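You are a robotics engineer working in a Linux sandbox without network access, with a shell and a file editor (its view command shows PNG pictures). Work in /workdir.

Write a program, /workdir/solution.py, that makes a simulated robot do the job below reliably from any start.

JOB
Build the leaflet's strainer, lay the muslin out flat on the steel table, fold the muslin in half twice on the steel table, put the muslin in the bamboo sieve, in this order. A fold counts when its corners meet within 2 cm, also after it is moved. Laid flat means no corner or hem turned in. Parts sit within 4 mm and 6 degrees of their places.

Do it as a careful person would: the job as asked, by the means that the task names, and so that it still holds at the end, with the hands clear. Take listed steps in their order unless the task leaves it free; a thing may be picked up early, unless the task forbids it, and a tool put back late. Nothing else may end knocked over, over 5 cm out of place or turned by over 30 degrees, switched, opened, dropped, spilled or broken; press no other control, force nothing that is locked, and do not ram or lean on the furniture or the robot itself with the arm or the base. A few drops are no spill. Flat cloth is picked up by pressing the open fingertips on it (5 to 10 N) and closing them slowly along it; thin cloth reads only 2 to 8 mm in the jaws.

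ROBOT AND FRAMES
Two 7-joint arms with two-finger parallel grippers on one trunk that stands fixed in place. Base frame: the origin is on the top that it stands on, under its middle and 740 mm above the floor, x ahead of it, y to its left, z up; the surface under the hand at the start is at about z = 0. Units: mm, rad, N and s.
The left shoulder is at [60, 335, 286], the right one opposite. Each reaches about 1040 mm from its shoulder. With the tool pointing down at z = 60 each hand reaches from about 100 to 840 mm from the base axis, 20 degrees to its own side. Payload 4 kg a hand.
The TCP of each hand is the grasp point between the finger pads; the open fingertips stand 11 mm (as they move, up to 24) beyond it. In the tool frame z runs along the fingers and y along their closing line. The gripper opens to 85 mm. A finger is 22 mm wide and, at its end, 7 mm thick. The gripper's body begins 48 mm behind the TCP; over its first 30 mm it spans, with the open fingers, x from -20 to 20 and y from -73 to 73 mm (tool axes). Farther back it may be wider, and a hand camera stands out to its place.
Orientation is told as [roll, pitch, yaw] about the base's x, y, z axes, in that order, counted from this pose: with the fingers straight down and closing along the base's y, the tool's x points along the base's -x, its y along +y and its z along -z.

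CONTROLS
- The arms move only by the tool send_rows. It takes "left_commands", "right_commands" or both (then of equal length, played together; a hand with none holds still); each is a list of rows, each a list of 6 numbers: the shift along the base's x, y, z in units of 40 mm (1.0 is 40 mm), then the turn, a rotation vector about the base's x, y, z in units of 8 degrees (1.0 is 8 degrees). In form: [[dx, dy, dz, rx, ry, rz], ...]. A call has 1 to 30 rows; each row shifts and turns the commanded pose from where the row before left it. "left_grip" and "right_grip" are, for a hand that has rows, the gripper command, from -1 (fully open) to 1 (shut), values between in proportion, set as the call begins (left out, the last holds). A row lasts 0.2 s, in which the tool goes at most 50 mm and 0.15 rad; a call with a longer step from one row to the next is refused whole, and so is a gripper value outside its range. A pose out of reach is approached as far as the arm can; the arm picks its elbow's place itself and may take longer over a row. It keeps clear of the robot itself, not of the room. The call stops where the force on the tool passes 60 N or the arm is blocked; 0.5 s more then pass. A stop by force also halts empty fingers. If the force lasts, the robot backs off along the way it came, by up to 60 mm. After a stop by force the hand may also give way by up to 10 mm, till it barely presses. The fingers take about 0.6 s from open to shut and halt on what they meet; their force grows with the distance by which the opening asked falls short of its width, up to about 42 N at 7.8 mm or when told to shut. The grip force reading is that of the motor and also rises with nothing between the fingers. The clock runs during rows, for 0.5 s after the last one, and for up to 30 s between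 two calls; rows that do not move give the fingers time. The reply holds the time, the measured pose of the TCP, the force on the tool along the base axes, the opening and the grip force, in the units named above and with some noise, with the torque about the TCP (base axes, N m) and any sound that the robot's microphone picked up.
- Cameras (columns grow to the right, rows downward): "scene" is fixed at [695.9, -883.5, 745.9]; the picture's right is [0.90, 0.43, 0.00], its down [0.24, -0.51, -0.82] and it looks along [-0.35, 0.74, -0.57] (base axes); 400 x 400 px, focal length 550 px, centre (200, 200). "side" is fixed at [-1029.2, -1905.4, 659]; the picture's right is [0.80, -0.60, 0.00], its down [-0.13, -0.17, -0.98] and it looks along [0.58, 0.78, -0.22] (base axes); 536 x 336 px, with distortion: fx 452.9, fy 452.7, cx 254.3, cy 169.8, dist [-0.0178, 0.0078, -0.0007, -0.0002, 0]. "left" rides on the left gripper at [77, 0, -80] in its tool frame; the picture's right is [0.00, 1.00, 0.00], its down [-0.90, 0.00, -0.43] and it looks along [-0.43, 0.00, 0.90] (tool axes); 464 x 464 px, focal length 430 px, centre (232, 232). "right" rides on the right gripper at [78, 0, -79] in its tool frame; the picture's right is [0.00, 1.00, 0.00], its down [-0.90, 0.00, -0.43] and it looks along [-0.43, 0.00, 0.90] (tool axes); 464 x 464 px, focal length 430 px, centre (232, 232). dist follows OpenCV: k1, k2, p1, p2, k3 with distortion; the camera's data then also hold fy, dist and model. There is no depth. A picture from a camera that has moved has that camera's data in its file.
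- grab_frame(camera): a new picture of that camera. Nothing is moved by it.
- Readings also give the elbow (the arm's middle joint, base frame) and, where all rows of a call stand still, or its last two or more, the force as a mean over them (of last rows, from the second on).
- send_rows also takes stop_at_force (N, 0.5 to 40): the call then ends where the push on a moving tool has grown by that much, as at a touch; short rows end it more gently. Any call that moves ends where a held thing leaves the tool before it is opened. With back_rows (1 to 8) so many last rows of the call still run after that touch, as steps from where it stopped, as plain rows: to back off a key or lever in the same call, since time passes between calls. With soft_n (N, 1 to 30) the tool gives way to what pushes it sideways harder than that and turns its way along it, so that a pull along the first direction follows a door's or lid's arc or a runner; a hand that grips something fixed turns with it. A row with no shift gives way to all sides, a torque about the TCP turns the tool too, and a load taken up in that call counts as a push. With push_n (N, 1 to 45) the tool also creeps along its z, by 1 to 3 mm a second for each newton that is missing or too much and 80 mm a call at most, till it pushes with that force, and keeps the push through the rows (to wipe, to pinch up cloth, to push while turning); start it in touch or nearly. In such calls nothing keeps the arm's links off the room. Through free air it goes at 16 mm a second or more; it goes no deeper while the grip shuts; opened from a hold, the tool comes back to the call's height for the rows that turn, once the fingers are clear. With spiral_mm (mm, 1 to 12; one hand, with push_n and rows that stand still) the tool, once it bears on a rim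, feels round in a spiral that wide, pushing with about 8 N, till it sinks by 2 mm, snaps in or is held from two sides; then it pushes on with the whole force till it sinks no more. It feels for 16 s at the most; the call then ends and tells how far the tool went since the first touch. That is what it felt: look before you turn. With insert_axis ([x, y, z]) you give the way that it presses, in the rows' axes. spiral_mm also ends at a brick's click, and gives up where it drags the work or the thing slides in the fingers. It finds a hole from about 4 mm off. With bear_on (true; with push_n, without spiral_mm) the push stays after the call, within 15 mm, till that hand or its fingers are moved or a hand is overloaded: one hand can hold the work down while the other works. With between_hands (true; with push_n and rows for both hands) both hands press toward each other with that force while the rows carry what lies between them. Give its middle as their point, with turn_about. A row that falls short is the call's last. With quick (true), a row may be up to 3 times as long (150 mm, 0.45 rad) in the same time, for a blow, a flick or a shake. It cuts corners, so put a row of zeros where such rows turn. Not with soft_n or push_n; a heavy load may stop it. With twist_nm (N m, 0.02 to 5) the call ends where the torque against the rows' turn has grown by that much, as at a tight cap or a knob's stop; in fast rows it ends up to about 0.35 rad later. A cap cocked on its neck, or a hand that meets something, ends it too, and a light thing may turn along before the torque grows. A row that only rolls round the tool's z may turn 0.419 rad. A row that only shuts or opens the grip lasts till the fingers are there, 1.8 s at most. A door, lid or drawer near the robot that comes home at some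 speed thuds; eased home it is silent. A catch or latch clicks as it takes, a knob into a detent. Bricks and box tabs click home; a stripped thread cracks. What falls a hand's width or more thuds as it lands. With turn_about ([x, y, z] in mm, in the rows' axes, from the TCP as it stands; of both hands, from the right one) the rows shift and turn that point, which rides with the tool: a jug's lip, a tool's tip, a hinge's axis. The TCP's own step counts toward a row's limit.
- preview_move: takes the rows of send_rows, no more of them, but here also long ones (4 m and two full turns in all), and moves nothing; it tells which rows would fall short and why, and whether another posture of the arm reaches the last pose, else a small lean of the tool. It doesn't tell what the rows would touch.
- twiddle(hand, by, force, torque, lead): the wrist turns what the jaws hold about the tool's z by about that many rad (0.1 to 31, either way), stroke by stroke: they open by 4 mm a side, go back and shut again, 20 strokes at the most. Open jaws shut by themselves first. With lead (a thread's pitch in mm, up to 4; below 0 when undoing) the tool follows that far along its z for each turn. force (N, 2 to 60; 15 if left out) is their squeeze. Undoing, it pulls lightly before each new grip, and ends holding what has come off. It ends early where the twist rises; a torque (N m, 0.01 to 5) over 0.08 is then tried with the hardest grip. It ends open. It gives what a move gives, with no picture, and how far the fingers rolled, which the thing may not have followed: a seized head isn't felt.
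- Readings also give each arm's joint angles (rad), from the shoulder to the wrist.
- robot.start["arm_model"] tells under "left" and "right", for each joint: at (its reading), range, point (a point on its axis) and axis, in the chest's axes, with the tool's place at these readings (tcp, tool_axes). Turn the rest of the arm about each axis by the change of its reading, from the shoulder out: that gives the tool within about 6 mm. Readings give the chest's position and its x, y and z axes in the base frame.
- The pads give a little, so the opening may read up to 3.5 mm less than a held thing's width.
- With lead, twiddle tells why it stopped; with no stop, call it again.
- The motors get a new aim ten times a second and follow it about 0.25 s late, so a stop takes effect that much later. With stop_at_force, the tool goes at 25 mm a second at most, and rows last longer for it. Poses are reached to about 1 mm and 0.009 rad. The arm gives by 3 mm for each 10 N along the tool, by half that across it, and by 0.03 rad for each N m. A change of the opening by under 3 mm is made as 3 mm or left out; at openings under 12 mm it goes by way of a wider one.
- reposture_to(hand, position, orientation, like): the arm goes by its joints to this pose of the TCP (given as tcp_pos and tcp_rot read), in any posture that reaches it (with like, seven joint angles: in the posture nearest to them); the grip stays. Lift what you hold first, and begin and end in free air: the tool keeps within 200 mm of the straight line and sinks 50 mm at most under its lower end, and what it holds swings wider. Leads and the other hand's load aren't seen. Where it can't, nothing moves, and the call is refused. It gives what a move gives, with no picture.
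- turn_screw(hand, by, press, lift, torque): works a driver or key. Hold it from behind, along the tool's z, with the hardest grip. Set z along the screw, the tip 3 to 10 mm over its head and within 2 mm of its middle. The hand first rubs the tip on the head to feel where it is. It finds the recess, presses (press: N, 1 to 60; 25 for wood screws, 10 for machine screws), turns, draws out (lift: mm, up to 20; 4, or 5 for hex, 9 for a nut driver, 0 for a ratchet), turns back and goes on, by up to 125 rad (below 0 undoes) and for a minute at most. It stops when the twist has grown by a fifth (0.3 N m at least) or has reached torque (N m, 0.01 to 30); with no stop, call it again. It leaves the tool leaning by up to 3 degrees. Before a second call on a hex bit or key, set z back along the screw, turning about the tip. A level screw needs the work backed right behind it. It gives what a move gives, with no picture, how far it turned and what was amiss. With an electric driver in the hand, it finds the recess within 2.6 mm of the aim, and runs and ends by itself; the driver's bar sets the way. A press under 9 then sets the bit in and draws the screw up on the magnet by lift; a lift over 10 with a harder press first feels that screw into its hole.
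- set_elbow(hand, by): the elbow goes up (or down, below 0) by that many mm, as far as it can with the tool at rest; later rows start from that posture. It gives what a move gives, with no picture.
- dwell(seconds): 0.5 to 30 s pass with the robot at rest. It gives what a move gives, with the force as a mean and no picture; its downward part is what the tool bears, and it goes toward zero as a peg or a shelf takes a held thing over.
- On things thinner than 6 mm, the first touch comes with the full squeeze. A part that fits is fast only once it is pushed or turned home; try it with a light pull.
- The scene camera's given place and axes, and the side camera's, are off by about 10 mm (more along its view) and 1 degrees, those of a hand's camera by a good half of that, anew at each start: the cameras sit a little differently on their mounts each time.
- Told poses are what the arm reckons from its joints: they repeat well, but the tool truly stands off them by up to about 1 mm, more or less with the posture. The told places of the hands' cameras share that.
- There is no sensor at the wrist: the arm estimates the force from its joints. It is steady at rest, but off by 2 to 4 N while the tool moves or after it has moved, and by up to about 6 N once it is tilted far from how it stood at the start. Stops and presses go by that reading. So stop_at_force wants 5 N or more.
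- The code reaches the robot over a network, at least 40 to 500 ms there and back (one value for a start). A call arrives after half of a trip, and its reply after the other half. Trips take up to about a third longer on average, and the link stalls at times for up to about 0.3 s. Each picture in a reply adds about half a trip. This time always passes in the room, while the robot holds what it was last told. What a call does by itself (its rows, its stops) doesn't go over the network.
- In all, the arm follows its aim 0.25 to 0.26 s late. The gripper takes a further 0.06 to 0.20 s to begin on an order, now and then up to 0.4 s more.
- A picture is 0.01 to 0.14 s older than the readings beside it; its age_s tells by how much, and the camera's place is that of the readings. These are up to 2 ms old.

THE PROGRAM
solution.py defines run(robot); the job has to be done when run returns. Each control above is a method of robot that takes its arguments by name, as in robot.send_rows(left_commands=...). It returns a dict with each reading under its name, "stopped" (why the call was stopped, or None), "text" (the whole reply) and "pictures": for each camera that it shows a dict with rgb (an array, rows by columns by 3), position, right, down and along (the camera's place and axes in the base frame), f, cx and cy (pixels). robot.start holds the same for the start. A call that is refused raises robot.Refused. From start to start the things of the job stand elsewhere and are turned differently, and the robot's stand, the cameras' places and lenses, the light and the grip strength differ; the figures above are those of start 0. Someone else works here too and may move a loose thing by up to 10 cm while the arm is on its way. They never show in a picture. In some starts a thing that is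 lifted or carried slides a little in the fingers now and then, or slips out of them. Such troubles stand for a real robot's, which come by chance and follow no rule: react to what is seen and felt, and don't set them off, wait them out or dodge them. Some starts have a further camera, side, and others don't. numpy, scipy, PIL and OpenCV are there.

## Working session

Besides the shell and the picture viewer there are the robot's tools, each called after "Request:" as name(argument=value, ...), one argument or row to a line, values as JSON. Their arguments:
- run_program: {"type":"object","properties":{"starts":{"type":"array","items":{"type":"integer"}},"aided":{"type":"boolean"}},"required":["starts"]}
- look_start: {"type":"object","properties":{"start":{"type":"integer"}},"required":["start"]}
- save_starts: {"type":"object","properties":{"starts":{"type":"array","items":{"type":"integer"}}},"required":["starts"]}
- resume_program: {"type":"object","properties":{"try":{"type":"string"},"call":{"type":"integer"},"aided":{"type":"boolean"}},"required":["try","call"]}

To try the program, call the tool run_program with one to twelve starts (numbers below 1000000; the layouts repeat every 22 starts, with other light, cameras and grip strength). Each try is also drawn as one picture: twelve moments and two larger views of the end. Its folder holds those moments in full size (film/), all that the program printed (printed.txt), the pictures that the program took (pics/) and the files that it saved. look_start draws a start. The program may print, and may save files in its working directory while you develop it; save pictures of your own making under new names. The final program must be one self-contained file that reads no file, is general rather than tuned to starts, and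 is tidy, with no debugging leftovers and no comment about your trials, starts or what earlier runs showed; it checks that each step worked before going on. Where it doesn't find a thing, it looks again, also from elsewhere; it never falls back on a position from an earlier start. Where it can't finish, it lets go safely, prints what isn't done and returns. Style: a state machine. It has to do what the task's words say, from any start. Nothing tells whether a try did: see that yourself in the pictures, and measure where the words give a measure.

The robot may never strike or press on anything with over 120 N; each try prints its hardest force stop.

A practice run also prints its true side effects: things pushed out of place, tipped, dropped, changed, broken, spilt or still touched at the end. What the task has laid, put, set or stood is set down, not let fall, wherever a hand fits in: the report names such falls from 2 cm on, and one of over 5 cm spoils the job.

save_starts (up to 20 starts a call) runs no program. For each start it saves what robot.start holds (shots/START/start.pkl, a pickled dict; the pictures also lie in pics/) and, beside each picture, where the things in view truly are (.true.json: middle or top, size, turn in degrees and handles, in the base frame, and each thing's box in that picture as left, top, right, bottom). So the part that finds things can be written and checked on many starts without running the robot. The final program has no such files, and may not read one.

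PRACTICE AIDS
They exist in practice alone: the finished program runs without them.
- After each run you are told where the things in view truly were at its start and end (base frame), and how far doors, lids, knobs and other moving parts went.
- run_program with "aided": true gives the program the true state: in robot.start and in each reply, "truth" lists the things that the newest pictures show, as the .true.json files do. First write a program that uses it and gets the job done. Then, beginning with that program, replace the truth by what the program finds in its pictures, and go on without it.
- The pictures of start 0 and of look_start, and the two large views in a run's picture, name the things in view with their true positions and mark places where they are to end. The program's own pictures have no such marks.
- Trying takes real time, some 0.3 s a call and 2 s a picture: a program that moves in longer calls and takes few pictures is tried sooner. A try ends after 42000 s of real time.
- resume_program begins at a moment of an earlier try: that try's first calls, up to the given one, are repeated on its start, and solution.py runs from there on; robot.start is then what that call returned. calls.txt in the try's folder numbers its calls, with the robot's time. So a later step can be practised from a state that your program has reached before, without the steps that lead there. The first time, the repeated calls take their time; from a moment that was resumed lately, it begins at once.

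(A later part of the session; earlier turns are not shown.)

```bash
cd /workdir && cat src/30_outline.py src/40_motion.py
```

```text
# ---------------------------------------------------------------- the muslin's outline

FINE = Grid((-20, -340), (700, 520), 1.5)


@dataclass
class Tip:
    """A place where the outline comes to a point."""
    place: np.ndarray
    outward: np.ndarray
    angle: float
    index: int


@dataclass
class Outline:
    points: np.ndarray   # 2 mm apart, anticlockwise
    hidden: np.ndarray   # those of them beyond which no camera could see

    @cached_property
    def area(self):
        return cv2.contourArea(self.points)

    @cached_property
    def middle(self):
        moments = cv2.moments(self.points)
        return np.array([moments["m10"], moments["m01"]]) / moments["m00"]

    @cached_property
    def box(self):
        """The corners of the smallest rectangle round it, anticlockwise, with a long side first."""
        corners = cv2.boxPoints(cv2.minAreaRect(self.points)).astype(float)
        corners = corners[np.argsort(heading((corners - corners.mean(axis=0)).T))]
        return np.roll(corners, -length(np.diff(corners[:3], axis=0)).argmax(), axis=0)

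    @cached_property
    def size(self):
        return length(np.diff(self.box[:3], axis=0))

    @cached_property
    def corners(self):
        """Where the lines of its four sides meet, in the order of the box's corners."""
        lines = []
        for a, b in zip(self.box, np.roll(self.box, -1, axis=0)):
            along, inside = (self.points - a) @ (b - a) / length(b - a) ** 2, (self.points - self.middle) @ across(b - a)
            side = self.points[(np.abs(along - 0.5) < 0.38) & (inside < 0)]
            way, point = cv2.fitLine(side, cv2.DIST_HUBER, 0, 0.01, 0.01).reshape(2, 2)
            lines.append(np.cross([*point, 1], [*way, 0]))
        meetings = np.cross(np.roll(lines, 1, axis=0), lines)
        return meetings[:, :2] / meetings[:, 2:]

    @cached_property
    def sides(self):
        return length(np.roll(self.corners, -1, axis=0) - self.corners)

    @cached_property
    def dents(self):
        """How far the outline stays from each of its corners."""
        return length(self.corners[:, None] - self.points).min(axis=1)

    @cached_property
    def tips(self):
        behind, ahead = (unit(sum(np.roll(self.points, way * k, axis=0) - self.points for k in range(8, 22)))
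                         for way in (1, -1))
        angles = (heading(behind.T) - heading(ahead.T)) % 360
        sharpest = np.min([np.roll(angles, k) for k in range(-11, 12)], axis=0)
        return [Tip(self.points[k].astype(float), -unit(behind[k] + ahead[k]), angles[k], k)
                for k in np.flatnonzero((angles == sharpest) & (angles < 155))]

    def stretch(self, first, second):
        """The outline's points from one tip on to another."""
        return np.roll(self.points, -first.index, axis=0)[:(second.index - first.index) % len(self.points) + 1]


def find_cloth(views, room):
    """The outline of what is warm in colour in every view of it and has a sharp edge, unlike the steel's reflections."""
    x, y = FINE.points.transpose(2, 0, 1)
    on_table = (x < room.wall - 10) & (y < room.left_edge - 6)
    maps, proofs = [], 0
    for view in views:
        for solid in room.solids():
            view.hide(solid)
        glare = cv2.GaussianBlur(view.rgb[..., 0], (0, 0), 0.8) > 246
        maps.append(view.from_above(np.maximum(view.warmth, np.where(glare, 0.06, -1)), FINE, 2))
        proofs = proofs + view.from_above(2 - glare, FINE, 2)[0]
    seen = on_table & (proofs > 1.5)
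    warmth = np.min([np.where(clear, warm, 1) for warm, clear in maps], axis=0) * seen
    disc = cv2.getStructuringElement(cv2.MORPH_ELLIPSE, (9, 9))
    smooth = cv2.GaussianBlur(warmth, (0, 0), 1)
    contrast = np.max([cv2.morphologyEx(cv2.GaussianBlur(warm, (0, 0), 1), cv2.MORPH_GRADIENT, disc)
                       * cv2.erode(np.uint8(clear), disc, iterations=2) for warm, clear in maps], axis=0)
    best, core = 3.0, None
    for level in np.arange(0.015, 0.061, 0.005):
        patches = cv2.morphologyEx(np.uint8((smooth > level) & (smooth < 0.13)), cv2.MORPH_OPEN, np.ones((3, 3)))
        for rim in cv2.findContours(patches, cv2.RETR_EXTERNAL, cv2.CHAIN_APPROX_NONE)[0]:
            score = (np.minimum(contrast[rim[:, 0, 1], rim[:, 0, 0]], 0.06) - 0.025).sum()
            if score > best and cv2.contourArea(rim) * FINE.cell ** 2 > 2500:
                best, core = score, cv2.fillPoly(np.zeros_like(patches), [rim], 1)
    if core is None:
        return None
    high, low = cv2.dilate(smooth, disc), cv2.erode(smooth, disc)
    edge = (2 * warmth > high + low) & (high - low > 0.025)
    cloth = (cv2.dilate(core, disc) & edge) | cv2.erode(core, np.ones((3, 3)))
    rim = max(cv2.findContours(cloth, cv2.RETR_EXTERNAL, cv2.CHAIN_APPROX_NONE)[0], key=len)[:, 0]
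    points = gaussian_filter1d(FINE.place(rim), 1.2, axis=0, mode="wrap")
    run = np.cumsum(length(points - np.roll(points, 1, axis=0)))
    points = np.column_stack([np.interp(np.arange(0, run[-1], 2), run, v, period=run[-1]) for v in points.T])
    hidden = sample(cv2.erode(np.uint8(seen), disc), FINE.pixel(points)[None])[0] < 0.5
    return Outline(np.float32(points), points[hidden])


def hem_beyond(view, point, outward, reach):
    """How far beyond the point the outermost sharp edge lies in a close view, or None. The steel's reflections are blurred."""
    steps = np.arange(-reach, reach, 0.3)
    lines = point + steps[:, None] * outward + np.arange(-8.5, 9, 0.5)[:, None, None] * across(outward)
    pixels = view.project(at_height(lines, 2))
    colours = sample(np.sqrt(view.balanced), pixels).reshape(7, 5, -1, 3).mean(axis=1)
    colours += 2 * (colours - colours.mean(axis=2, keepdims=True))
    fine, coarse = (gaussian_filter1d(colours, width, axis=1, order=1) for width in (2, 9))
    visible = cv2.erode(sample(view.clear, pixels), np.ones((1, 15))).reshape(7, 5, -1).min(axis=1) > 0.99
    found = []
    for sharpness in (length(fine) - length(coarse)) * visible:
        peaks, _ = find_peaks(sharpness, height=max(0.15, 0.2 * sharpness.max()))
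        found.extend(steps[peaks[-1:]])
    if len(found) > 3 and np.sort(np.abs(found - np.median(found)))[3] < 3:
        return np.median(found)
    return None


def edge_beyond(view, point, outward, along):
    """The same for a stretch of edge that leads away from the point, or not a number."""
    found = [beyond for step in (10, 25, 40) if (beyond := hem_beyond(view, point + step * along, outward, 28)) is not None]
    return np.median(found) if found else np.nan


# ---------------------------------------------------------------- room and reach

SHOULDER = {hand: np.array([60.0, 335.0 * SIDE[hand], 286.0]) for hand in HANDS}
UPPER_ARM, FOREARM, HAND_LENGTH = 421, 314, 310
WIDE_OPEN, PINCH_OPENING = 85, 36
FINGERTIPS = 24   # how far the shut fingertips stand beyond the grasp point
PARKED = {"left": pose(400, 420, 320, 150), "right": pose(400, -440, 320, 210)}


def holding(tip):
    """The hand's pose in which its fingertips have this pose, with their lowest edge at its height."""
    edge = np.abs(axes_of(tip)[2, :2]) @ [11, 8]
    return pose(*to_base(tip, [0, 0, FINGERTIPS]) + [0, 0, edge], *tip[3:])


def fingertips(p):
    return to_base(p, [0, 0, -FINGERTIPS])[:2]


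def hand_balls(p, opening):
    """Balls (x, y, z, radius) that fill a hand, its camera and its wrist."""
    finger = opening / 2
    balls = [(-78, 0, 100, 20), (45, 0, 105, 24), (0, 0, 125, 40), (0, 0, 175, 38), (0, 0, 225, 38),
             (0, 0, 275, 48), (0, 0, 310, 55)]
    for side in (-1, 1):
        balls += [(-55, 28 * side, 155, 26), (0, 48 * side, 72, 22), (0, (finger + 18) * side, 32, 17),
                  (0, (finger + 2) * side, -6, 10)]
    balls = np.array(balls, float)
    return np.column_stack([to_base(p, balls[:, :3]), balls[:, 3]])


def gap(balls, others):
    return (length(balls[:, None, :3] - others[:, :3]) - balls[:, None, 3] - others[:, 3]).min()


def wrist_of(hand, p):
    """Where the wrist is, from the shoulder."""
    return to_base(p, [0, 0, HAND_LENGTH]) - SHOULDER[hand]


def unwound(hand, p):
    """The pose with its yaw counted within the one turn that the wrist can make."""
    bearing = heading(wrist_of(hand, p))
    return pose(*p[:3], bearing + (p[3] - bearing) % 360, *p[4:])


def forearm_to(wrist):
    """The forearm's direction, with the elbow up."""
    reach = length(wrist)
    bend = np.clip((FOREARM ** 2 + reach ** 2 - UPPER_ARM ** 2) / (2 * FOREARM * reach), -1, 1)
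    slope = np.arcsin(wrist[2] / reach) - np.arccos(bend)
    return np.append(unit(wrist[:2]) * np.cos(slope), np.sin(slope))


def arm_balls(hand, p, opening):
    """Balls that fill an arm and its hand."""
    wrist = wrist_of(hand, p)
    elbow = wrist - FOREARM * forearm_to(wrist)
    points = np.vstack([between(wrist, elbow, 4), between(elbow, 0.5 * elbow, 2)])
    return np.vstack([hand_balls(p, opening), np.column_stack([points + SHOULDER[hand], np.full(len(points), 55)])])


def strain(hand, p):
    """0 where the arm takes this pose with ease, 1 or more at its limits."""
    wrist = wrist_of(hand, p)
    reach, out = length(wrist), length(wrist[:2])
    kink = np.degrees(np.arccos(np.clip(-forearm_to(wrist) @ axes_of(p)[:, 2], -1, 1)))
    twist = abs(p[3] - heading(wrist) - 180)
    return max(0.0, (300 - reach) / 45, (reach - 680) / 42, (270 - out) / 110, (kink - 95) / 20,
               (twist - 140) / 30, (abs(heading(wrist)) - 80) / 30)


class Room:
    """What the hands have to keep clear of."""

    POSTS = ((0, 0, 62, 120), (0, 0, 35, 800), (60, 330, 50, 340), (60, -330, 50, 340))  # x, y, radius, height

    def __init__(self):
        self.wall, self.right_edge, self.left_edge = np.inf, -np.inf, np.inf
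        self.things = []

    def distances(self, points, ignore=()):
        """From each point to the nearest obstacle other than the table top."""
        nearest = self.wall - points[:, 0]
        for x, y, radius, height in self.POSTS:
            nearest = np.minimum(nearest, np.maximum(length(points[:, :2] - [x, y]) - radius, points[:, 2] - height))
        for thing in self.things:
            if thing not in ignore:
                local = to_local(thing.pose, points)
                for low, high in np.transpose(thing.shape.boxes, (0, 2, 1)):
                    beyond = np.maximum(low - local, local - high)
                    nearest = np.minimum(nearest, length(np.maximum(beyond, 0)) + np.minimum(beyond.max(axis=1), 0))
        return nearest

    def solids(self):
        """The corners of everything that may block a view."""
        ring = direction(np.arange(0, 360, 30)).T
        posts = [np.vstack([at_height([x, y] + radius * ring, z) for z in (0, min(height, 340))])
                 for x, y, radius, height in self.POSTS]
        return posts + [thing.solids(4)[0] if thing.shape is LEAFLET else np.vstack(thing.solids(4)) for thing in self.things]

    def clearance(self, balls, ignore=()):
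        return (self.distances(balls[:, :3], ignore) - balls[:, 3]).min()


def awkwardness(room, poses, ignore=()):
    """Near 0 where the hands take these poses with ease and in the clear, over 1 at the limit."""
    cost, bodies = 0.0, []
    for hand, p in poses.items():
        balls = arm_balls(hand, p, PINCH_OPENING)
        radii = balls[:, 3]
        free = np.minimum(room.distances(balls[:, :3], ignore), np.where(radii > 10, balls[:, 2], np.inf)) - radii
        cost += strain(hand, p) ** 4 + 7 * max(0, 1 - (free / np.clip(1.3 * radii - 5, 12, 32)).min()) ** 2
        bodies.append(balls)
    if len(poses) > 1:
        crossed = (poses["right"] - poses["left"])[1]
        cost += (max(0, 35 - gap(*bodies)) / 18) ** 2 + (max(0, crossed) / 200) ** 2
    return cost


def find_way(start, goal, clear, moving):
    """Waypoints for a pair of hands: straight, else over the top, else where branches from both ends meet."""
    if clear(start, goal):
        return [goal]
    trees = [[start]], [[goal]]
    for rise in (0, 70, 150):
        up, over = start.copy(), goal.copy()
        up[:, 2] = over[:, 2] = np.maximum(start, goal)[:, 2] + rise * moving[:, 0]
        if clear(start, up) and clear(goal, over):
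            if clear(up, over):
                return [up, over, goal]
            trees[0].append([start, up])
            trees[1].append([goal, over])
    chance = np.random.default_rng(0)
    for k in range(2500):
        near, far = trees[k % 2], trees[1 - k % 2]
        branch = near[int(len(near) * chance.random() ** 2)]
        stride = chance.normal(size=(2, 6)) * pose(70, 70, 60, 25) * chance.random()
        node = branch[-1] + chance.random((2, 6)) ** 3 * (far[0][0] - branch[-1]) + moving * stride
        if clear(branch[-1], node):
            near.append(branch + [node])
            other = min(far, key=lambda other: length(other[-1] - node).sum() * (1 + chance.random()))
            if clear(node, other[-1]):
                way, kept = (near[-1] + other[::-1])[::1 - 2 * (k % 2)], [0]
                while kept[-1] < len(way) - 1:
                    reached = (j for j in range(len(way) - 1, kept[-1] + 1, -1) if clear(way[kept[-1]], way[j]))
                    kept.append(next(reached, kept[-1] + 1))
                return [way[j] for j in kept[1:]]
    return None


def eye_pose(target, distance, yaw, tilt=0.0):
    """The hand's pose in which its camera looks at the target, so far tilted from straight down."""
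    p = pose(yaw=yaw, pitch=25.5 - tilt)
    p[:3] = to_base(pose(*target, yaw, -tilt), [0, 0, distance]) - axes_of(p) @ [-77, 0, 80]
    return p


# ---------------------------------------------------------------- the arms

class Slipped(Setback):
    """What a hand held has left it."""


class Arms:
    def __init__(self, robot, room):
        self.robot, self.room = robot, room
        self.readings = robot.start
        self.mounts = {hand: pose() for hand in HANDS}
        self.casts = {}
        self.last_yaw = {hand: 180.0 for hand in HANDS}

    def pose(self, hand):
        roll, pitch, yaw = np.degrees(self.readings[hand + "_tcp_rot"])
        yaw = self.last_yaw[hand] + wrap(yaw - self.last_yaw[hand])
        return pose(*self.readings[hand + "_tcp_pos"], yaw, pitch, roll)

    def opening(self, hand):
        return self.readings[hand + "_gripper_width"]

    def force(self, hand):
        return np.array(self.readings[hand + "_contact_force"], float)

    def balls(self, hand):
        return hand_balls(self.pose(hand), self.opening(hand))

    def play(self, paths, grips=None, despite_slips=False, **options):
        """Takes the hands through their poses, one a row. Tells whether a touch ended it early."""
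        options.update({hand + "_grip": 1 - 2 * opening / WIDE_OPEN for hand, opening in (grips or {}).items()})
        done, aims = 0, {hand: self.pose(hand) for hand in paths}
        while done < max(map(len, paths.values())):
            commands = {}
            for hand, path in paths.items():
                poses = np.vstack([aims[hand], path[done:done + 30]])
                turns = Rotation.from_matrix([axes_of(b) @ axes_of(a).T for a, b in zip(poses, poses[1:])])
                rows = np.hstack([np.diff(poses[:, :3], axis=0) / 40, turns.as_rotvec(degrees=True) / 8])
                commands[hand + "_commands"], aims[hand] = rows.tolist(), poses[-1]
            self.readings = self.robot.send_rows(**commands, **options)
            stopped = self.readings["stopped"]
            row = re.search(r"stopped in row (\d+)", self.readings["text"])
            done += int(row[1]) if row else 30
            self.last_yaw.update({hand: path[:done][-1][YAW] for hand, path in paths.items()})
            if stopped and "left the tool" in stopped:
                if not despite_slips:
                    raise Slipped(stopped)
                aims = {hand: self.pose(hand) for hand in paths}
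            elif stopped:
                if not options.keys() & {"stop_at_force", "spiral_mm"}:
                    raise Setback(stopped)
                return True
        return False

    def move(self, routes, step=45.0, grips=None, rest=1, **options):
        """Moves each hand in straight lines through its pose or poses, `step` mm a row."""
        routes = {hand: np.vstack([self.pose(hand), route]) for hand, route in routes.items()}
        paths = {hand: [] for hand in routes}
        for k in range(1, max(map(len, routes.values()))):
            legs = {hand: route[[min(k - 1, len(route) - 1), min(k, len(route) - 1)]] for hand, route in routes.items()}
            count = max(max(length((b - a)[:3]) / step, length((b - a)[3:]) / 7.5) for a, b in legs.values())
            for hand, (a, b) in legs.items():
                paths[hand].extend(between(a, b, int(count) + 1))
        return self.play({hand: path + path[-1:] * rest for hand, path in paths.items()}, grips, **options)

    def shift(self, hands, by, **options):
        return self.move({hand: self.pose(hand) + pose(*by) for hand in hands}, **options)

    def grip(self, hands, opening, **options):
        self.shift(hands, (0, 0, 0), grips={hand: opening for hand in hands}, **{"rest": 0, **options})

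    def route(self, goals, opening=None, load=None, ignore=()):
        """For each of these hands, the poses by which it gets to its goal in the clear, with the balls of its load."""
        start = np.array([self.pose(hand) for hand in HANDS])
        goal = np.array([goals.get(hand, p) for hand, p in zip(HANDS, start)])

        def trouble(pair):
            bodies, values = [], []
            for hand, p in zip(HANDS, pair):
                balls = arm_balls(hand, p, opening if hand in goals and opening else self.opening(hand))
                if hand in goals and load is not None:
                    balls = np.vstack([balls, np.column_stack([to_base(p, load[:, :3]), load[:, 3]])])
                if hand in goals:
                    values += [15 - self.room.clearance(balls, ignore), 70 - (balls[:, 2] - balls[:, 3]).min(),
                               30 * (strain(hand, p) - 0.9)]
                bodies.append(balls)
            return np.array(values + [20 - gap(*bodies)])

        ends = [(end, np.maximum(trouble(end), 0) + 2) for end in (start, goal)]

        def limits(pair):
            """Only near its ends may the way be as tight as they are."""
            return np.max([tight if length((pair - end)[:, :3]).max() < 90 else np.minimum(tight, 10) for end, tight in ends], axis=0)

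        def clear(a, b):
            pairs = between(a, b, int(length(b - a).max() / 20) + 1)
            return all((trouble(pair) < limits(pair)).all() for pair in itertools.chain(pairs[::-5], pairs))

        way = find_way(start, goal, clear, np.array([[hand in goals] for hand in HANDS]))
        if way is None:
            raise Setback("there is no clear way for the hands")
        return {hand: [pair[HANDS.index(hand)] for pair in way] for hand in goals}

    def travel(self, goals, opening=None):
        """Takes empty hands through free air, and straightens an arm whose elbow has drifted on the way."""
        grips = None if opening is None else {hand: opening for hand in goals}
        self.move(self.route(goals, opening), grips=grips, rest=2)
        for hand, goal in goals.items():
            awry = abs(self.readings[hand + "_joint angles"][2]) > 0.9 or length(self.pose(hand) - goal) > 8
            balls = self.balls(hand)
            if awry and goal[2] > 200 and min(self.room.clearance(balls), gap(balls, self.balls(OTHER[hand]))) > 90:
                with suppress(self.robot.Refused):
                    self.reposture(hand, goal)
        self.check_arrival(goals)

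    def check_arrival(self, goals):
        for hand, goal in goals.items():
            if length(self.pose(hand) - goal) > 8:
                raise Setback(f"the {hand} hand fell short of its place")

    def reposture(self, hand, p):
        """Goes to a pose in free air, with the elbow up and the wrist unwound."""
        bearing = heading(wrist_of(hand, p))
        like = [-SIDE[hand] * np.radians(bearing), 0.2, 0, 1.6, 0, 1.3, -SIDE[hand] * np.radians(p[3] - bearing - 180)]
        self.readings = self.robot.reposture_to(hand=hand, position=p[:3].tolist(), like=[float(v) for v in like],
                                                orientation=np.radians(wrap(p[:2:-1])).tolist())
        self.last_yaw[hand] = p[3]

    def park(self, *hands):
        away = {hand: PARKED[hand] for hand in hands if length(self.pose(hand) - PARKED[hand]) > 8}
        if away:
            self.travel(away)

    def drag(self, hand, p, by):
        """Presses the shut fingertips on what lies under them in this pose, and slides it over the table."""
        self.park(OTHER[hand])
        self.travel({hand: p + pose(z=70)}, 0)
        self.move({hand: p + pose(z=4)}, step=10, stop_at_force=9)
        self.shift([hand], (0, 0, 0), rest=4, push_n=7)
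        self.shift([hand], (*by, 0), step=10, push_n=7)
        self.shift([hand], (0, 0, 70), step=25)

    def settle(self):
        """Sets down whatever the hands hold, and lifts them clear."""
        holders = [hand for hand in HANDS if 0.4 < self.opening(hand) < 22]
        if holders:
            self.shift(holders, (0, 0, 28 - min(self.pose(hand)[2] for hand in holders)), step=10,
                       stop_at_force=9, despite_slips=True)
            self.grip(holders, PINCH_OPENING, rest=1)
        low = [hand for hand in HANDS if self.pose(hand)[2] < 200]
        if low:
            self.shift(low, (0, 0, 70), step=25)

    def viewpoint(self, hand, target, distance, yaws=range(0, 360, 30), tilts=(0, 12, 25)):
        """The easiest pose for looking at the target, from nearer if need be. The first of the tilts is preferred."""
        def cost(p):
            balls = hand_balls(p, WIDE_OPEN)
            tight = max(0, 30 - self.room.clearance(balls), 50 - gap(balls, self.balls(OTHER[hand])))
            return (3 * strain(hand, p) ** 2 + tight / 10 + abs(p[3] - self.pose(hand)[3]) / 400
                    + abs(p[4] - poses[0][4]) / 60)

        for nearer in range(0, 121, 30):
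            poses = [unwound(hand, eye_pose(target, distance - nearer, yaw, tilt)) for tilt in tilts for yaw in yaws]
            best = min(poses, key=cost)
            if strain(hand, best) < 0.85:
                break
        return best

    def look(self, hand):
        picture = self.robot.grab_frame(camera=hand)["pictures"][hand]
        view = View(picture, hand, self.mounts[hand], self.casts.get(hand))
        for box in finger_boxes(self.opening(hand)):
            view.hide(to_base(self.pose(hand), box_corners(box)))
        for *centre, radius in self.balls(OTHER[hand]):
            view.hide(centre + box_corners([(-radius, radius)] * 3) @ view.told_axes.T)
        return view

    def look_from(self, viewpoints):
        self.travel(viewpoints, WIDE_OPEN)
        return [self.look(hand) for hand in viewpoints]

    def look_at(self, hand, *where, **how):
        return self.look_from({hand: self.viewpoint(hand, *where, **how)})[0]
```

```bash
cd /workdir && cat src/60_courses.py
```

```text
# ---------------------------------------------------------------- courses for the muslin

HEM = 315   # the muslin's side

# The fingertips' way down with hanging cloth: how far beyond the middle of its place, how high, and how far pointing back.
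LAYING = ((-234, 330, 0), (-69, 150, 0), (92, 34, 20), (136, 8, 20))
# Their way in a fold: the share of the distance, how high, and how far pointing back.
FOLDING = ((0.04, 24, 0), (0.25, 76, 0), (0.48, 100, 0), (0.68, 86, 0), (0.88, 48, 5), (1, 18, 20))
SHORT = 18  # how far that way stops short: the cloth can be drawn on, but not pushed back


@dataclass(frozen=True)
class Stack:
    """How to handle the muslin with so many layers."""
    size: tuple
    opening: float   # of the fingers before a pinch
    depth: float     # how far inside an edge the middle between them comes down
    inset: float     # and how far from that edge's ends
    lean: float      # that lets both fingertips bear
    skim: float      # the height at which a fingertip passes just over it
    flap: float      # how far its edge, once smoothed, lies beyond the place where it was let go


STACKS = (Stack((HEM, HEM), 35, 8.5, 28, 2, 2.5, 20),
          Stack((HEM, 152), 39, 10.5, 24, 3, 4.5, 24),
          Stack((152, 152), 41, 9, 20, 4, 8, 25))


def span_of(poses):
    """From the right hand's fingertips to the left hand's."""
    return fingertips(poses["left"]) - fingertips(poses["right"])


def widened(poses, span):
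    """The two hands' poses, with their fingertips so far apart."""
    way = span_of(poses)
    return {hand: p + pose(*SIDE[hand] * unit(way) * (span - length(way)) / 2) for hand, p in poses.items()}


def moved(poses, way, distances):
    """The hands' poses, each moved so far along this way."""
    return {hand: p + pose(*distance * way) for (hand, p), distance in zip(poses.items(), np.broadcast_to(distances, len(poses)))}


def raised(poses, z):
    return {hand: p + pose(z=z) for hand, p in poses.items()}


@dataclass(frozen=True)
class Leeway:
    """How freely the hands may lean from their ideal poses."""
    give: tuple = (45, 45, 35)         # the yaw, pitch and roll that cost as much as a pose at the limit
    first: tuple = (YAW, PITCH, ROLL)  # the angles that may change at the first pose
    steady: bool = False               # whether the hands should keep to their first lean till the end


AT_A_TIP = Leeway(first=(YAW, PITCH))
AT_AN_EDGE = Leeway((22, 40, 35), (PITCH,))
IN_A_FOLD = Leeway((22, 40, 35), (PITCH,), True)
IN_A_STROKE = Leeway((45, 25, 35))


def plan_course(room, stations, limit=np.inf, leeway=Leeway()):
    """Leans the hands to suit, at each of these poses of their fingertips. Gives the cost and the hands' poses."""
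    def leaning(station, leans):
        return {hand: holding(tip + lean) for (hand, tip), lean in zip(station.items(), leans)}

    hands = list(stations[0])
    leans = usual = np.zeros((len(hands), 6))
    give, worst, course = leeway.give, 0.0, []
    for station in stations:
        suited = [station] + stations[-1:] * (leeway.steady and not course)

        def cost(leans, before=leans):
            return (max(awkwardness(room, leaning(each, leans)) for each in suited)
                    + ((np.vstack([leans - usual, leans - before])[:, 3:] / give) ** 2).sum() / 3)

        changes = [way * change.reshape(-1, 6) for j, change in enumerate(np.eye(leans.size)) for way in (6, -6)
                   if j % 6 in ((YAW, PITCH, ROLL) if course else leeway.first)]
        least, improving = cost(leans), True
        while improving and least > 0.02:
            improving = False
            for change in changes:
                while (value := cost(leans + change)) < least - 0.003:
                    least, leans, improving = value, leans + change, True
        if len(suited) > 1:
            usual, give = leans, (15, 15, 35)
        course.append(leaning(station, leans))
        on_the_way = zip(*(between(course[-2:][0][hand], course[-1][hand], 4) for hand in hands))
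        worst = max(worst, least, *(awkwardness(room, dict(zip(hands, pair))) for pair in on_the_way))
        if worst > limit:
            return np.inf, None
    return worst, course


# Which hand takes the left end of a line of cloth, and how each is turned to it.
TWO_HANDED = list(itertools.product((HANDS, HANDS[::-1]), itertools.product((90, 270), repeat=2)))


def line(middle, span, splay=0.0):
    """The poses of the left and the right end of a line that lies across this pose, each so far turned outward."""
    return [placed(middle, pose(0, side * span / 2, 0, side * splay)) for side in (1, -1)]


def plan_line(room, lines, leeway, limit=4.0, holds=TWO_HANDED):
    """The easiest way to hold a line of cloth by its ends and take it through these places: the cost and the course.

    Each place is given as the poses of the line's left and right end.
    """
    best = np.inf, None
    for hold in holds:
        stations = [{} for _ in lines]
        for ends, hand, yaw in zip(zip(*lines), *hold):
            tips = [placed(end, pose(yaw=yaw)) for end in ends]
            for station, tip in zip(stations, tips):
                station[hand] = tip + unwound(hand, tips[0]) - tips[0]
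        cost, course = plan_course(room, stations, min(limit, best[0]), leeway)
        if course:
            best = cost, course
    return best


def edge_pose(left, right):
    """The pose midway between two points that has them to its left and its right."""
    return pose(*(left + right)[:2] / 2, 0, heading(left - right) - 90)


@dataclass
class Grasp:
    """Two places for pinching the muslin, in anticlockwise order, each as a pose that points out of the cloth."""
    places: list
    splay: float   # how far they are turned away from each other once the hem between them is straight
    span: float    # how far apart they are then

    @property
    def leeway(self):
        return AT_A_TIP if self.splay else AT_AN_EDGE


def grasp_tips(a, b, inset):
    return Grasp([pose(*tip.place - inset * tip.outward, 0, heading(tip.outward)) for tip in (a, b)], 45, HEM - 28)


def grasp_hem(points):
    """Pinches square on a hem that runs through these points, near its ends."""
    stack, places = STACKS[0], []
    for run, side in ((points, -1), (points[::-1], 1)):
        near, place, far = (run[(length(run - run[0]) > stack.inset + more).argmax()] for more in (-10, 0, 25))
        outward = side * across(unit(far - near))
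        places.append(pose(*place - stack.depth * outward, 0, heading(outward), stack.lean))
    return Grasp(places, 0, HEM - 2 * stack.inset)


def edge_grip(a, b, stack):
    """Where to pinch the edge from a to b: the pose midway between the hands, pointing inward, their span, and their line."""
    middle, span = placed(edge_pose(a, b), pose(stack.depth)), length(a - b) - 2 * stack.inset
    return middle, span, line(middle - pose(pitch=stack.lean), span)


def folding(corners, stack):
    """The way of the first two corners over to the other two."""
    a, b, c, d = corners
    start, span, grip = edge_grip(a, b, stack)
    end = placed(edge_pose(d, c), pose(-stack.flap - SHORT))
    way = pose(*(end - start)[:3], wrap(end[YAW] - start[YAW]))
    return [grip] + [line(start + share * way + pose(z=z, pitch=tilt), span) for share, z, tilt in FOLDING]


def halved(corners):
    """The corners once the first two lie on the other two, beginning with the crease's ends."""
    a, b, c, d = corners
    return np.array([(a + d) / 2, (b + c) / 2, c, d])


def stowing(corners, sieve, turn):
    """The way of the folded muslin's first two corners up and into the sieve, with the rest trailing over its rim."""
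    a, b, c, d = corners
    start, span, grip = edge_grip(a, b, STACKS[2])
    floor = pose(*sieve[:2], sieve[2] + 4, start[YAW] + wrap(sieve[YAW] + turn - start[YAW]))
    end = STACKS[2].flap - length(a + b - c - d) / 4 - 5
    lift = [placed(start, pose(ahead, 0, z)) for ahead, z in ((4, 45), (40, 130), (70, 190))]
    path = ((190, 215), (190, 140), (100, 95), (30, 45), (0, 8)) if V['rim'] else ((140, 215), (140, 140), (65, 88), (20, 42), (0, 8))
    lay = [placed(floor, pose(end + behind, 0, z)) for behind, z in path]
    carry = between(lift[-1], lay[0], 4)[:-1]
    carry[:, 2] = lay[0][2]
    return [grip] + [line(p, span - 3) for p in lift + list(carry) + lay]


def trailing(start, middle, angle):
    """The way of a line of cloth up till it hangs free, over to a lane and down into it."""
    lane = pose(*middle, 0, start[YAW] + wrap(angle - start[YAW]))
    down = [placed(lane, pose(ahead, 0, z, 0, tilt)) for ahead, z, tilt in LAYING]
    up = start + pose(z=down[0][2])
    return [up, *between(up, down[0], 1 + int(abs(lane[YAW] - start[YAW]) / 35)), *down[1:]]


def lanes_in(room):
    """For each direction of laying, the cost and the best place for the muslin's middle."""
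    middles, half = Grid((220, -60), (460, 300), 10).points.reshape(-1, 2), HEM / 2
    rim = half * np.array([p for p in itertools.product(np.linspace(-1, 1, 9), repeat=2) if 1 in np.abs(p)])
    corners = half * box_corners([(-1, 1)] * 2)
    lanes = []
    for angle in range(0, 360, 15):
        def laid(points):
            return middles[:, None] + points @ axes_of(pose(yaw=angle))[:2, :2].T

        def free(points, z):
            return room.distances(at_height(laid(points), z).reshape(-1, 3)).reshape(len(middles), -1)

        needs = ((free(rim, 10), 55, 45), (free(corners, 10), 70, 45), (free(rim, 160), 110, 55),
                 (free(rim - [90, 0], 10), 25, 65), (room.left_edge - laid(corners)[..., 1], 50, 35),
                 (length(laid(corners) - SHOULDER["left"][:2]), 230, 90))
        costs = sum((np.maximum(margin - distances.min(axis=1), 0) / scale) ** 2 for distances, margin, scale in needs)
        costs += (length(middles - [360, 0]) / 900) ** 2
        lanes.append((costs.min(), angle, middles[costs.argmin()]))
    return lanes


def folding_cost(room, angle, middle):
    """How hard it would be to fold the muslin twice in this lane, first towards the hem that was laid down last."""
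    corners = to_base(pose(*middle, 0, angle), HEM / 2 * np.array([[-1, 1, 0], [-1, -1, 0], [1, -1, 0], [1, 1, 0]]))[:, :2]
    folds = [(corners, STACKS[0])] + [(np.roll(halved(corners), k, axis=0), STACKS[1]) for k in (1, 3)]
    first, *second = (plan_line(room, folding(*fold)[::3], IN_A_FOLD, 2.5)[0] for fold in folds)
    return (min(first, 4) + min(*second, 4)) / 2


def shortfall(outline, stack):
    """By how much each of the outline's sides is too short."""
    return np.maximum(np.tile(stack.size, 2) - outline.sides, 0)


def strokes_for(outline, stack, diagonal, handled):
    """Strokes (end, direction, length) out to each corner that is turned in, too near its neighbour or just handled."""
    corners, missing = outline.corners, shortfall(outline, stack)
    for k, dent in enumerate(outline.dents):
        hems, strokes = unit(corners[k] - corners[[(k + 1) % 4, k - 1]]), []
        for hem, other, short in zip(hems, hems[::-1], missing[[k, k - 1]]):
            if short > 16 or dent > 12 and not diagonal:
                strokes.append((corners[k] - max(14, dent) * other + (15 + short) * hem, hem, min(2 * (dent + short) + 55, 150)))
        if diagonal and dent > 12 or handled[k] and not strokes:
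            yield corners[k] + 8 * hems.sum(axis=0), unit(hems.sum(axis=0)), np.clip(2 * dent + 50, 75, 150)
        yield from strokes


def holds_for(corners, start, outward):
    """The best places for holding the cloth with these corners down against a stroke from this start."""
    places = (start - back * outward + side * aside * across(outward)
              for aside in (0, 40, 70, 100) for back in (140, 180, 110, 85, 60, 35) for side in (1, -1)[:1 + bool(aside)]
              if np.hypot(back, aside) > 80)
    return [place for place in places if cv2.pointPolygonTest(np.float32(corners), place.tolist(), True) > 20][:5]


def hem_cost(outline, a, b):
    """Low where the outline between two tips looks like a whole hem between two corners."""
    span = length(b.place - a.place)
    bulge = (outline.stretch(a, b) - a.place) @ -across(unit(b.place - a.place))
    return (max(HEM - 10 - span, 4 * (span - HEM - 5), 0) / 100 + bulge.max() / 30 - bulge.min() / 100
            + sum(max(tip.angle - 92, (tip.angle - 92) / 6) for tip in (a, b)) / 40)
```

```bash
cd /workdir && cat src/65_muslin.py
```

```text
# ---------------------------------------------------------------- the muslin

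SIEVE_WALLS = Shape("sieve", tuple(box for wall in ((99, 108), (-108, -99))
                                  for box in ((wall, (-108, 108), (0, 42)), ((-108, 108), wall, (0, 42)))), 90)


class OutOfReach(Setback):
    """The muslin lies where the hands cannot work on it."""


class Muslin:
    """Spreads, folds and carries the muslin with both hands."""

    def __init__(self, arms, room):
        self.arms, self.room = arms, room
        self.lanes = lanes_in(room)
        self.folding_lanes = [(cost + folding_cost(room, *lane), *lane) for cost, *lane in sorted(self.lanes)[:16]]
        self.place, self.outline = min(self.lanes)[2], None
        self.folds, self.way = 0, np.zeros(2)    # the way in which an edge was last laid down
        self.lays, self.turned, self.shifts, self.misses = 0, False, 0, 0
        self.flaws = []                       # how rumpled it was before each smoothing since it was last put down
        self.tried_tips, self.doubt = [], 0.0

    # ---- looking

    def glance(self, place):
        """A view from each hand, looking back towards the robot, where the steel mirrors least."""
        return self.arms.look_from({
            hand: self.arms.viewpoint(hand, at_height(place + [-15, 50 * SIDE[hand]], 0), 560,
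                                      [180 + 35 * SIDE[hand]], (20, 28)) for hand in HANDS})

    def look(self):
        """Finds the outline, and looks from elsewhere for as long as that shows more of it."""
        views, place, unseen = [], self.place, np.inf
        for elsewhere in ((330, -60), (330, 260), (200, 60), None):
            views += self.glance(np.clip(place, (230, -90), (420, 170)))
            self.outline, place = find_cloth(views, self.room), elsewhere
            if self.outline is not None:
                if not 12 <= len(self.outline.hidden) < unseen - 8:
                    break
                place, unseen = self.outline.hidden.mean(axis=0), len(self.outline.hidden)
        if self.outline is None:
            raise Setback("the muslin is not in view on the table")
        self.place = self.outline.middle
        note('LOOK', len(views), round(self.outline.area / HEM ** 2, 2), self.outline.sides, self.outline.dents, self.place, true('muslin'))

    def edges(self, poses, corners, ahead, stack):
        """Looks from these poses at the edge between these corners, which should lie so far ahead of the fingertips.

        Gives how much farther each hand sees it (not a number if it does not), and the cloth's shift along that edge.
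        """
        way, hems, shifts = direction(edge_pose(*corners)[YAW]), [], []
        for hand, p in poses.items():
            view, tips = self.arms.look(hand), fingertips(p)
            outward = across(way) * np.sign((tips - corners.mean(axis=0)) @ across(way))
            hems.append(edge_beyond(view, tips + ahead * way, np.sign(ahead) * way, -outward))
            beyond = edge_beyond(view, tips + stack.inset * outward + 20 * way, outward, way)
            shifts += [beyond * outward] * int(np.isfinite(beyond))
        note('hems', hems, [s @ across(way) for s in shifts])
        return hems, np.mean(shifts or [[0, 0]], axis=0)

    @property
    def stack(self):
        return STACKS[self.folds]

    @property
    def cover(self):
        """The area that it covers, as a share of what it should."""
        return self.outline.area / np.prod(self.stack.size)

    @property
    def flaw(self):
        return np.maximum([*self.outline.dents - 8, *shortfall(self.outline, self.stack) - 10], 0).sum()

    def is_in_shape(self):
        """Whether it lacks no more than smoothing."""
        if self.cover < (0.74 if self.turned and self.lays > 1 else 0.85):
            return False
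        return (self.outline.sides < np.tile(self.stack.size, 2) * 1.03 + 9).all()

    def is_neat(self):
        """Whether no corner or hem is turned in. A corner that only curls up looks a little blunt however often it is stroked."""
        allowance = 4 * (len(self.flaws) > 1)
        return (self.cover > 0.92 and self.outline.dents.max() <= 12 + allowance
                and shortfall(self.outline, self.stack).max() <= 16 + allowance)

    def yields_to_smoothing(self):
        least = 3 if self.turned or self.folds else 1
        return len(self.flaws) < least or len(self.flaws) < 5 and self.flaw < self.flaws[-1] - 6

    def lies_in(self, sieve):
        """Whether the sieve's floor is covered with cloth, and its rim is bare."""
        self.arms.park("left")
        view = self.arms.look_at("right", sieve.pose[:3], 370, [270], [0])
        points = Grid((-104, -104), (105, 105), 2.0).points
        out = np.abs(points).max(axis=-1)
        cloth = pale(*view.tint) & view.clear
        floor, rim = (sample(cloth, view.project(to_base(sieve.pose, at_height(points, z)))) for z in (8, 42))
        note('END', floor[out < 60].mean(), rim[out > 101].mean(), true('muslin'))
        return floor[out < 60].mean() > 0.5 and rim[out > 101].mean() < 0.06

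    # ---- handling

    def follow(self, course, step=30, **options):
        self.arms.move({hand: [poses[hand] for poses in course] for hand in course[0]}, step=step, **options)

    def carry(self, course, first, last, step):
        """Follows part of a course. If a hand has lost the cloth, takes it back to where the course began."""
        arms = self.arms
        try:
            self.follow(course[first:last], step)
            if min(map(arms.opening, course[0])) < 0.4:
                raise Slipped("the muslin is not between the fingers")
        except Setback:
            reached = np.argmin([sum(length(p - arms.pose(hand)) for hand, p in poses.items()) for poses in course[:last]])
            back = course[reached:0:-1] + [{hand: p + pose(z=self.stack.skim + 2) for hand, p in course[0].items()}]
            self.follow(back, step, despite_slips=True)
            self.let_go(course[0])
            self.misses, self.flaws = self.misses + 1, []
            raise

    def hover(self, poses, opening):
        self.arms.travel(raised(poses, 85), opening)

    def pinch(self, poses, gathered=None):
        """Presses the open fingertips on the cloth, gathers it between the hands if asked to, and closes them along it."""
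        arms = self.arms
        arms.move({hand: p + pose(z=self.stack.skim + 3.5) for hand, p in poses.items()}, step=20, rest=2)
        arms.shift(poses, (0, 0, 0), rest=7, push_n=9)
        if gathered and length(gathered["left"] - poses["left"]) > 3:
            arms.move({hand: arms.pose(hand) + gathered[hand] - poses[hand] for hand in HANDS}, step=8, push_n=9)
        arms.grip(poses, 0, push_n=9)
        note('pinched', [arms.opening(h) for h in poses])

    def take_edge(self, course, corners):
        """Pinches the edge at which a course begins, after a close look at it, and lifts it a little. Gives the cloth's shift along it."""
        inward = direction(edge_pose(*corners)[YAW])
        self.hover(course[0], self.stack.opening)
        hems, shift = self.edges(course[0], corners, -self.stack.depth, self.stack)
        if np.isnan(hems).any() and not self.misses:
            self.misses += 1
            raise Setback("the muslin's edge is not where it was")
        course[0] = moved(course[0], -inward, np.nan_to_num(hems))
        rel('b', course[0], inward, corners)
        self.pinch(course[0])
        self.carry(course, 1, 2, 30)
        snap(self.arms, 'j', course[1], inward, corners)
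        return shift

    def let_go(self, hands, opening=PINCH_OPENING):
        self.arms.grip(hands, opening)
        self.arms.shift(hands, (0, 0, 70), step=18, rest=0)

    def lay_edge(self, poses, way, corners):
        """Lets go of an edge, and gives it room to open out."""
        self.arms.grip(HANDS, 24)
        self.follow([raised(moved(poses, way, 14), 30)], 15)
        snap(self.arms, 'up', poses, way, corners)
        self.follow([raised(moved(poses, way, 14), 70)], 25)
        self.way, self.misses, self.flaws = way, 0, []

    def shift(self):
        """Draws it over the table, by its leading edge, to a lane that suits the way it lies."""
        yaw = heading(self.outline.box[1] - self.outline.box[0])
        goal = min(lane for lane in self.lanes[self.folds] if abs(wrap(lane[1] - yaw, 90)) <= 8)[2]
        if length(goal - self.place) < 35:
            goal = goal + 55 * direction(270 + 135 * self.shifts)
        self.shifts += 1
        way, rim = unit(goal - self.place), self.outline.points
        point = rim[(unit(rim - self.place) @ way).argmax()] - 30 * way
        plans = [plan_course(self.room, [{hand: unwound(hand, pose(*point, 0, yaw)) + pose(*by)} for by in ((0, 0), goal - self.place)])
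                 for hand in HANDS for yaw in range(0, 360, 60)]
        (hand, press), = min(plans, key=lambda plan: plan[0])[1][0].items()
        note('SHIFT', hand, press, goal, min(p[0] for p in plans))
        self.arms.drag(hand, press + pose(z=self.stack.skim), goal - self.place)
        self.place = goal

    # ---- smoothing

    def plan_stroke(self, corners, end, outward, run):
        best, plan, start = 2.0, None, end - run * outward
        for rank, place in enumerate(holds_for(corners, start, outward)):
            for turn, (stroker, holder), yaw in itertools.product((90, 270, 0, 180), (HANDS, HANDS[::-1]),
                                                                  (heading(start - place), 180, 120, 240)):
                hold, first = unwound(holder, pose(*place, 0, yaw)), unwound(stroker, pose(*start, 0, heading(outward) + turn))
                extra = 0.15 * rank + 0.4 * (turn % 180 == 0)
                if extra < best:
                    stations = [{holder: hold, stroker: first + pose(*ahead * outward)} for ahead in (0, run)]
                    cost, course = plan_course(self.room, stations, best - extra, give=(45, 25, 35))
                    if course:
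                        best, plan = cost + extra - 0.05, (stroker, holder, course)
        return plan

    def stroke(self, corners, end, outward, run):
        """Holds the cloth down with one hand and brushes outward just over it with the other. Tells whether they could reach."""
        arms, plan = self.arms, self.plan_stroke(corners, end, outward, run)
        if plan is None:
            note('UNREACHED', end, outward)
            return False
        stroker, holder, (first, last) = plan
        arms.travel({hand: p + pose(z=60) for hand, p in first.items()}, 0)
        arms.move({hand: p + pose(z=self.stack.skim) for hand, p in first.items()}, step=20)
        arms.shift([holder], (0, 0, 0), rest=3, push_n=20, bear_on=True)
        arms.move({stroker: last[stroker] + pose(z=self.stack.skim)}, step=5, stop_at_force=9)
        note('stroke', arms.readings['stopped'], stroker, first[stroker], arms.pose(stroker) - last[stroker], arms.force(stroker), arms.force(holder))
        arms.shift(HANDS, (0, 0, 60), step=20, grips=dict.fromkeys(HANDS, 14))
        return True

    def smooth(self):
        """Strokes out what is turned in, by turns along the hems and along the diagonals."""
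        note('PASS', len(self.flaws))
        strokes = strokes_for(self.outline, self.stack, len(self.flaws) % 2)
        reached = [self.stroke(self.outline.corners, *stroke) for stroke in strokes]
        if reached and not any(reached):
            raise OutOfReach("a corner of the muslin is out of reach")
        self.flaws.append(self.flaw)

    # ---- laying out

    def plan_laying(self, lifting, start, span, splay, path, lanes):
        """The easiest way on from the first lines of a lift to laying the muslin in a lane: cost, up, down, and its middle then."""
        leeway = {"free": (YAW, PITCH)} if splay else {"free": (PITCH,), "give": (22, 40, 35)}
        holds = [hold for hold in TWO_HANDED if plan_line(self.room, lifting[:1], 2, [hold], **leeway)[2]]
        best, plan = min(lanes)[0] + 3, None
        for extra, angle, middle in sorted((cost + abs(wrap(angle - start[YAW])) / 300, angle, middle) for cost, angle, middle in lanes):
            if extra + 0.25 > best:
                break
            up, down = trailing(start, middle, angle, path)
            lines = lifting + [line(p, span, splay) for p in up + down] + [line(down[-1], HEM - 30 if splay else span, splay)]
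            cost, _, course = plan_line(self.room, lines, min(2, best - extra), holds, **leeway)
            if course:
                best, plan = cost + extra, (cost + extra, course[:-1 - len(down)], course[-1 - len(down):-1], middle)
        return plan

    def plan_spreading(self, a, b, flipped):
        """Plans lifting the muslin by two tips, and laying it out with the same or the other face up."""
        inset = 16 + 5 * (self.misses % 3)
        tips = [pose(*tip.place - inset * tip.outward, 0, heading(tip.outward)) for tip in ((a, b) if flipped else (b, a))]
        start, splay, way = edge_pose(*tips), 135 if flipped else 45, (tips[0] - tips[1])[:2]
        for tip, side in zip(tips, (1, -1)):
            tip[YAW] = start[YAW] + side * splay + wrap(tip[YAW] - start[YAW] - side * splay)
        span = min(length(way), HEM - 50)
        gathered = [tip - pose(*side * unit(way) * (length(way) - span) / 2) for tip, side in zip(tips, (1, -1))]
        return self.plan_laying([tips, gathered, [tip + pose(z=60) for tip in gathered]], start, span, splay, SPREADING, self.lanes)

    def spread(self):
        """Lifts the muslin by the two tips likeliest to be the ends of a hem, draws it taut between them and lays it out."""
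        arms, outline, flipped = self.arms, self.outline, self.lays % 4 == 0 and V['f1']

        def cost(pair):
            tried = sum(length(tip.place - place) < 55 for tip in pair for place in self.tried_tips)
            return hem_cost(outline, *pair) + self.doubt * tried

        for a, b in sorted(itertools.permutations(outline.tips, 2), key=cost)[:10]:
            plan = self.plan_spreading(a, b, flipped) if length(a.place - b.place) > 130 else None
            note('PAIR', cost((a, b)), a.place, a.angle, b.place, b.angle, 'flip', flipped, plan and plan[2][-1])
            if plan:
                break
        else:
            raise OutOfReach("no two tips of the muslin are within reach")
        _, up, down, middle = plan
        self.tried_tips, self.doubt = [a.place, b.place], 0.3 * self.misses
        self.hover(up[0], PINCH_OPENING)
        self.pinch(up[0], up[1])
        self.carry(up[1:], 1, 2, 30)
        self.follow(up[3:], 40, despite_slips=True)
        self.follow([widened(up[-1], HEM - 28)], 3, stop_at_force=7, despite_slips=True)
        span = length(fingertips(arms.pose("left")) - fingertips(arms.pose("right"))) - 8
        note('stretch', 0, span + 8, [arms.opening(h) for h in HANDS])
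        down = [widened(poses, span) for poses in down]
        self.follow(down, despite_slips=True)
        self.let_go(HANDS)
        self.misses, self.flaws = 0, []
        self.place, self.lays, self.turned = middle, self.lays + 1, flipped
        self.tried_tips, self.doubt = [fingertips(p) for p in down[-1].values()], 1.5 if span < HEM - 55 else 0.3
        self.way = unit(np.mean(self.tried_tips, axis=0) - middle)

    def plan_by_edge(self, edge, flipped):
        start, span, grip = edge_grip(*edge, self.stack, flipped)
        plan = self.plan_laying([grip, line(start + pose(z=60), span - 2)], start, span - 2, 0, LAYING, self.folding_lanes)
        note('PAIR', 0, edge[0], 0, edge[1], 0, 'TURN', flipped, plan and (plan[0], plan[1][0], plan[2][-1]))
        return plan and (plan[0], np.array(edge), *plan[1:])

    def sound_hems(self):
        """The ends of the hems that lie straight and open, the soundest first."""
        outline = self.outline
        if self.is_in_shape():
            return sorted(((outline.corners[k - 1], outline.corners[k], outline.dents[[k - 1, k]].max()) for k in range(4)), key=lambda h: h[2])
        hems = [(a.place, b.place, hem_cost(outline, a, b)) for a, b in itertools.permutations(outline.tips, 2)]
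        note('hemcosts', sorted(round(h[2], 2) for h in hems)[:3])
        return sorted((hem for hem in hems if hem[2] < 0.9 and length(hem[0] - hem[1]) > HEM - 45
                       and all(length(end - tip) > 55 for end in hem[:2] for tip in self.tried_tips)), key=lambda h: h[2])

    def turn_over(self):
        """Lays the muslin out by a hem. If it is in shape already, it is flipped, so that corners tucked under it come to lie on top."""
        flipped = bool(self.is_in_shape() and self.flaws or V['f2'])
        plan = next(filter(None, (self.plan_by_edge(hem[:2], flipped) for hem in self.sound_hems())), None)
        if plan is None:
            if not self.is_in_shape():
                return self.spread()
            raise OutOfReach("no hem of the muslin is within reach")
        _, hem, up, down, middle = plan
        self.take_edge(up, hem)
        self.follow(up[2:], 40, despite_slips=True)
        self.follow(down, despite_slips=True)
        self.place, self.lays, self.turned = middle, self.lays + 1, flipped or self.turned
        self.tried_tips = [fingertips(p) for p in down[-1].values()]
        self.lay_edge(down[-1], unit(np.mean(self.tried_tips, axis=0) - middle), np.array(self.tried_tips))

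    # ---- folding and stowing

    def fold(self):
        """Lays one edge on the opposite one, by sight. The first is the hem that was laid down last, as this undoes its curl."""
        options, stack = [], self.stack
        for k in (1, 3) if self.folds else range(4):
            corners = np.roll(self.outline.corners, -k, axis=0)
            cost, course = plan_edge(self.room, folding(corners, stack))
            options.append((cost + 3 * (unit(corners[0] - corners[3]) @ self.way * (-1 if V['hem'] else 1) < 0.7), course, corners))
        _, course, corners = min(options, key=lambda option: option[0])
        note('FOLD', self.folds, [o[0] for o in options], course and [p[3:] for p in course[0].values()], course and [p[3:] for p in course[-1].values()])
        if course is None:
            raise OutOfReach("the muslin's corners are out of reach")
        far = corners[:1:-1]
        way = direction(edge_pose(*far)[YAW])
        held = self.take_edge(course, corners[:2])
        self.carry(course, 2, -2, 18)
        for k in (-2, -1):
            shift = self.edges(course[k - 1], far, 60, stack)[1]
            course[k - 1:] = [moved(poses, shift - held, shift.any()) for poses in course[k - 1:]]
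            self.carry(course, k, k + 1 or None, 18)
        last = moved(course[-1], way, np.nan_to_num(self.edges(course[-1], far, stack.flap + 10, stack)[0]) + 10)
        self.follow([raised(last, stack.skim - 13)], 8, despite_slips=True)
        self.folds, self.place = self.folds + 1, halved(corners).mean(axis=0)
        self.lay_edge(last, way, far)

    def stow(self, sieve):
        """Takes the folded muslin by its last crease and lays it in the sieve."""
        self.room.things = [Thing(SIEVE_WALLS, sieve.pose) if thing is sieve else thing for thing in self.room.things]
        corners = max((np.roll(self.outline.box, k, axis=0) for k in range(4)),
                      key=lambda corners: direction(edge_pose(*corners[:2])[YAW]) @ self.way)
        cost, course = min((plan_edge(self.room, stowing(corners, sieve.pose, turn)) for turn in range(0, 360, 90)), key=lambda plan: plan[0])
        note('STOW', cost)
        if course is None:
            raise OutOfReach("the folded muslin is out of reach")
        self.take_edge(course, corners[:2])
        self.carry(course, 2, -4, 25)
        self.follow(course[-4:], 15, despite_slips=True)
        self.let_go(course[0], 26)
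```

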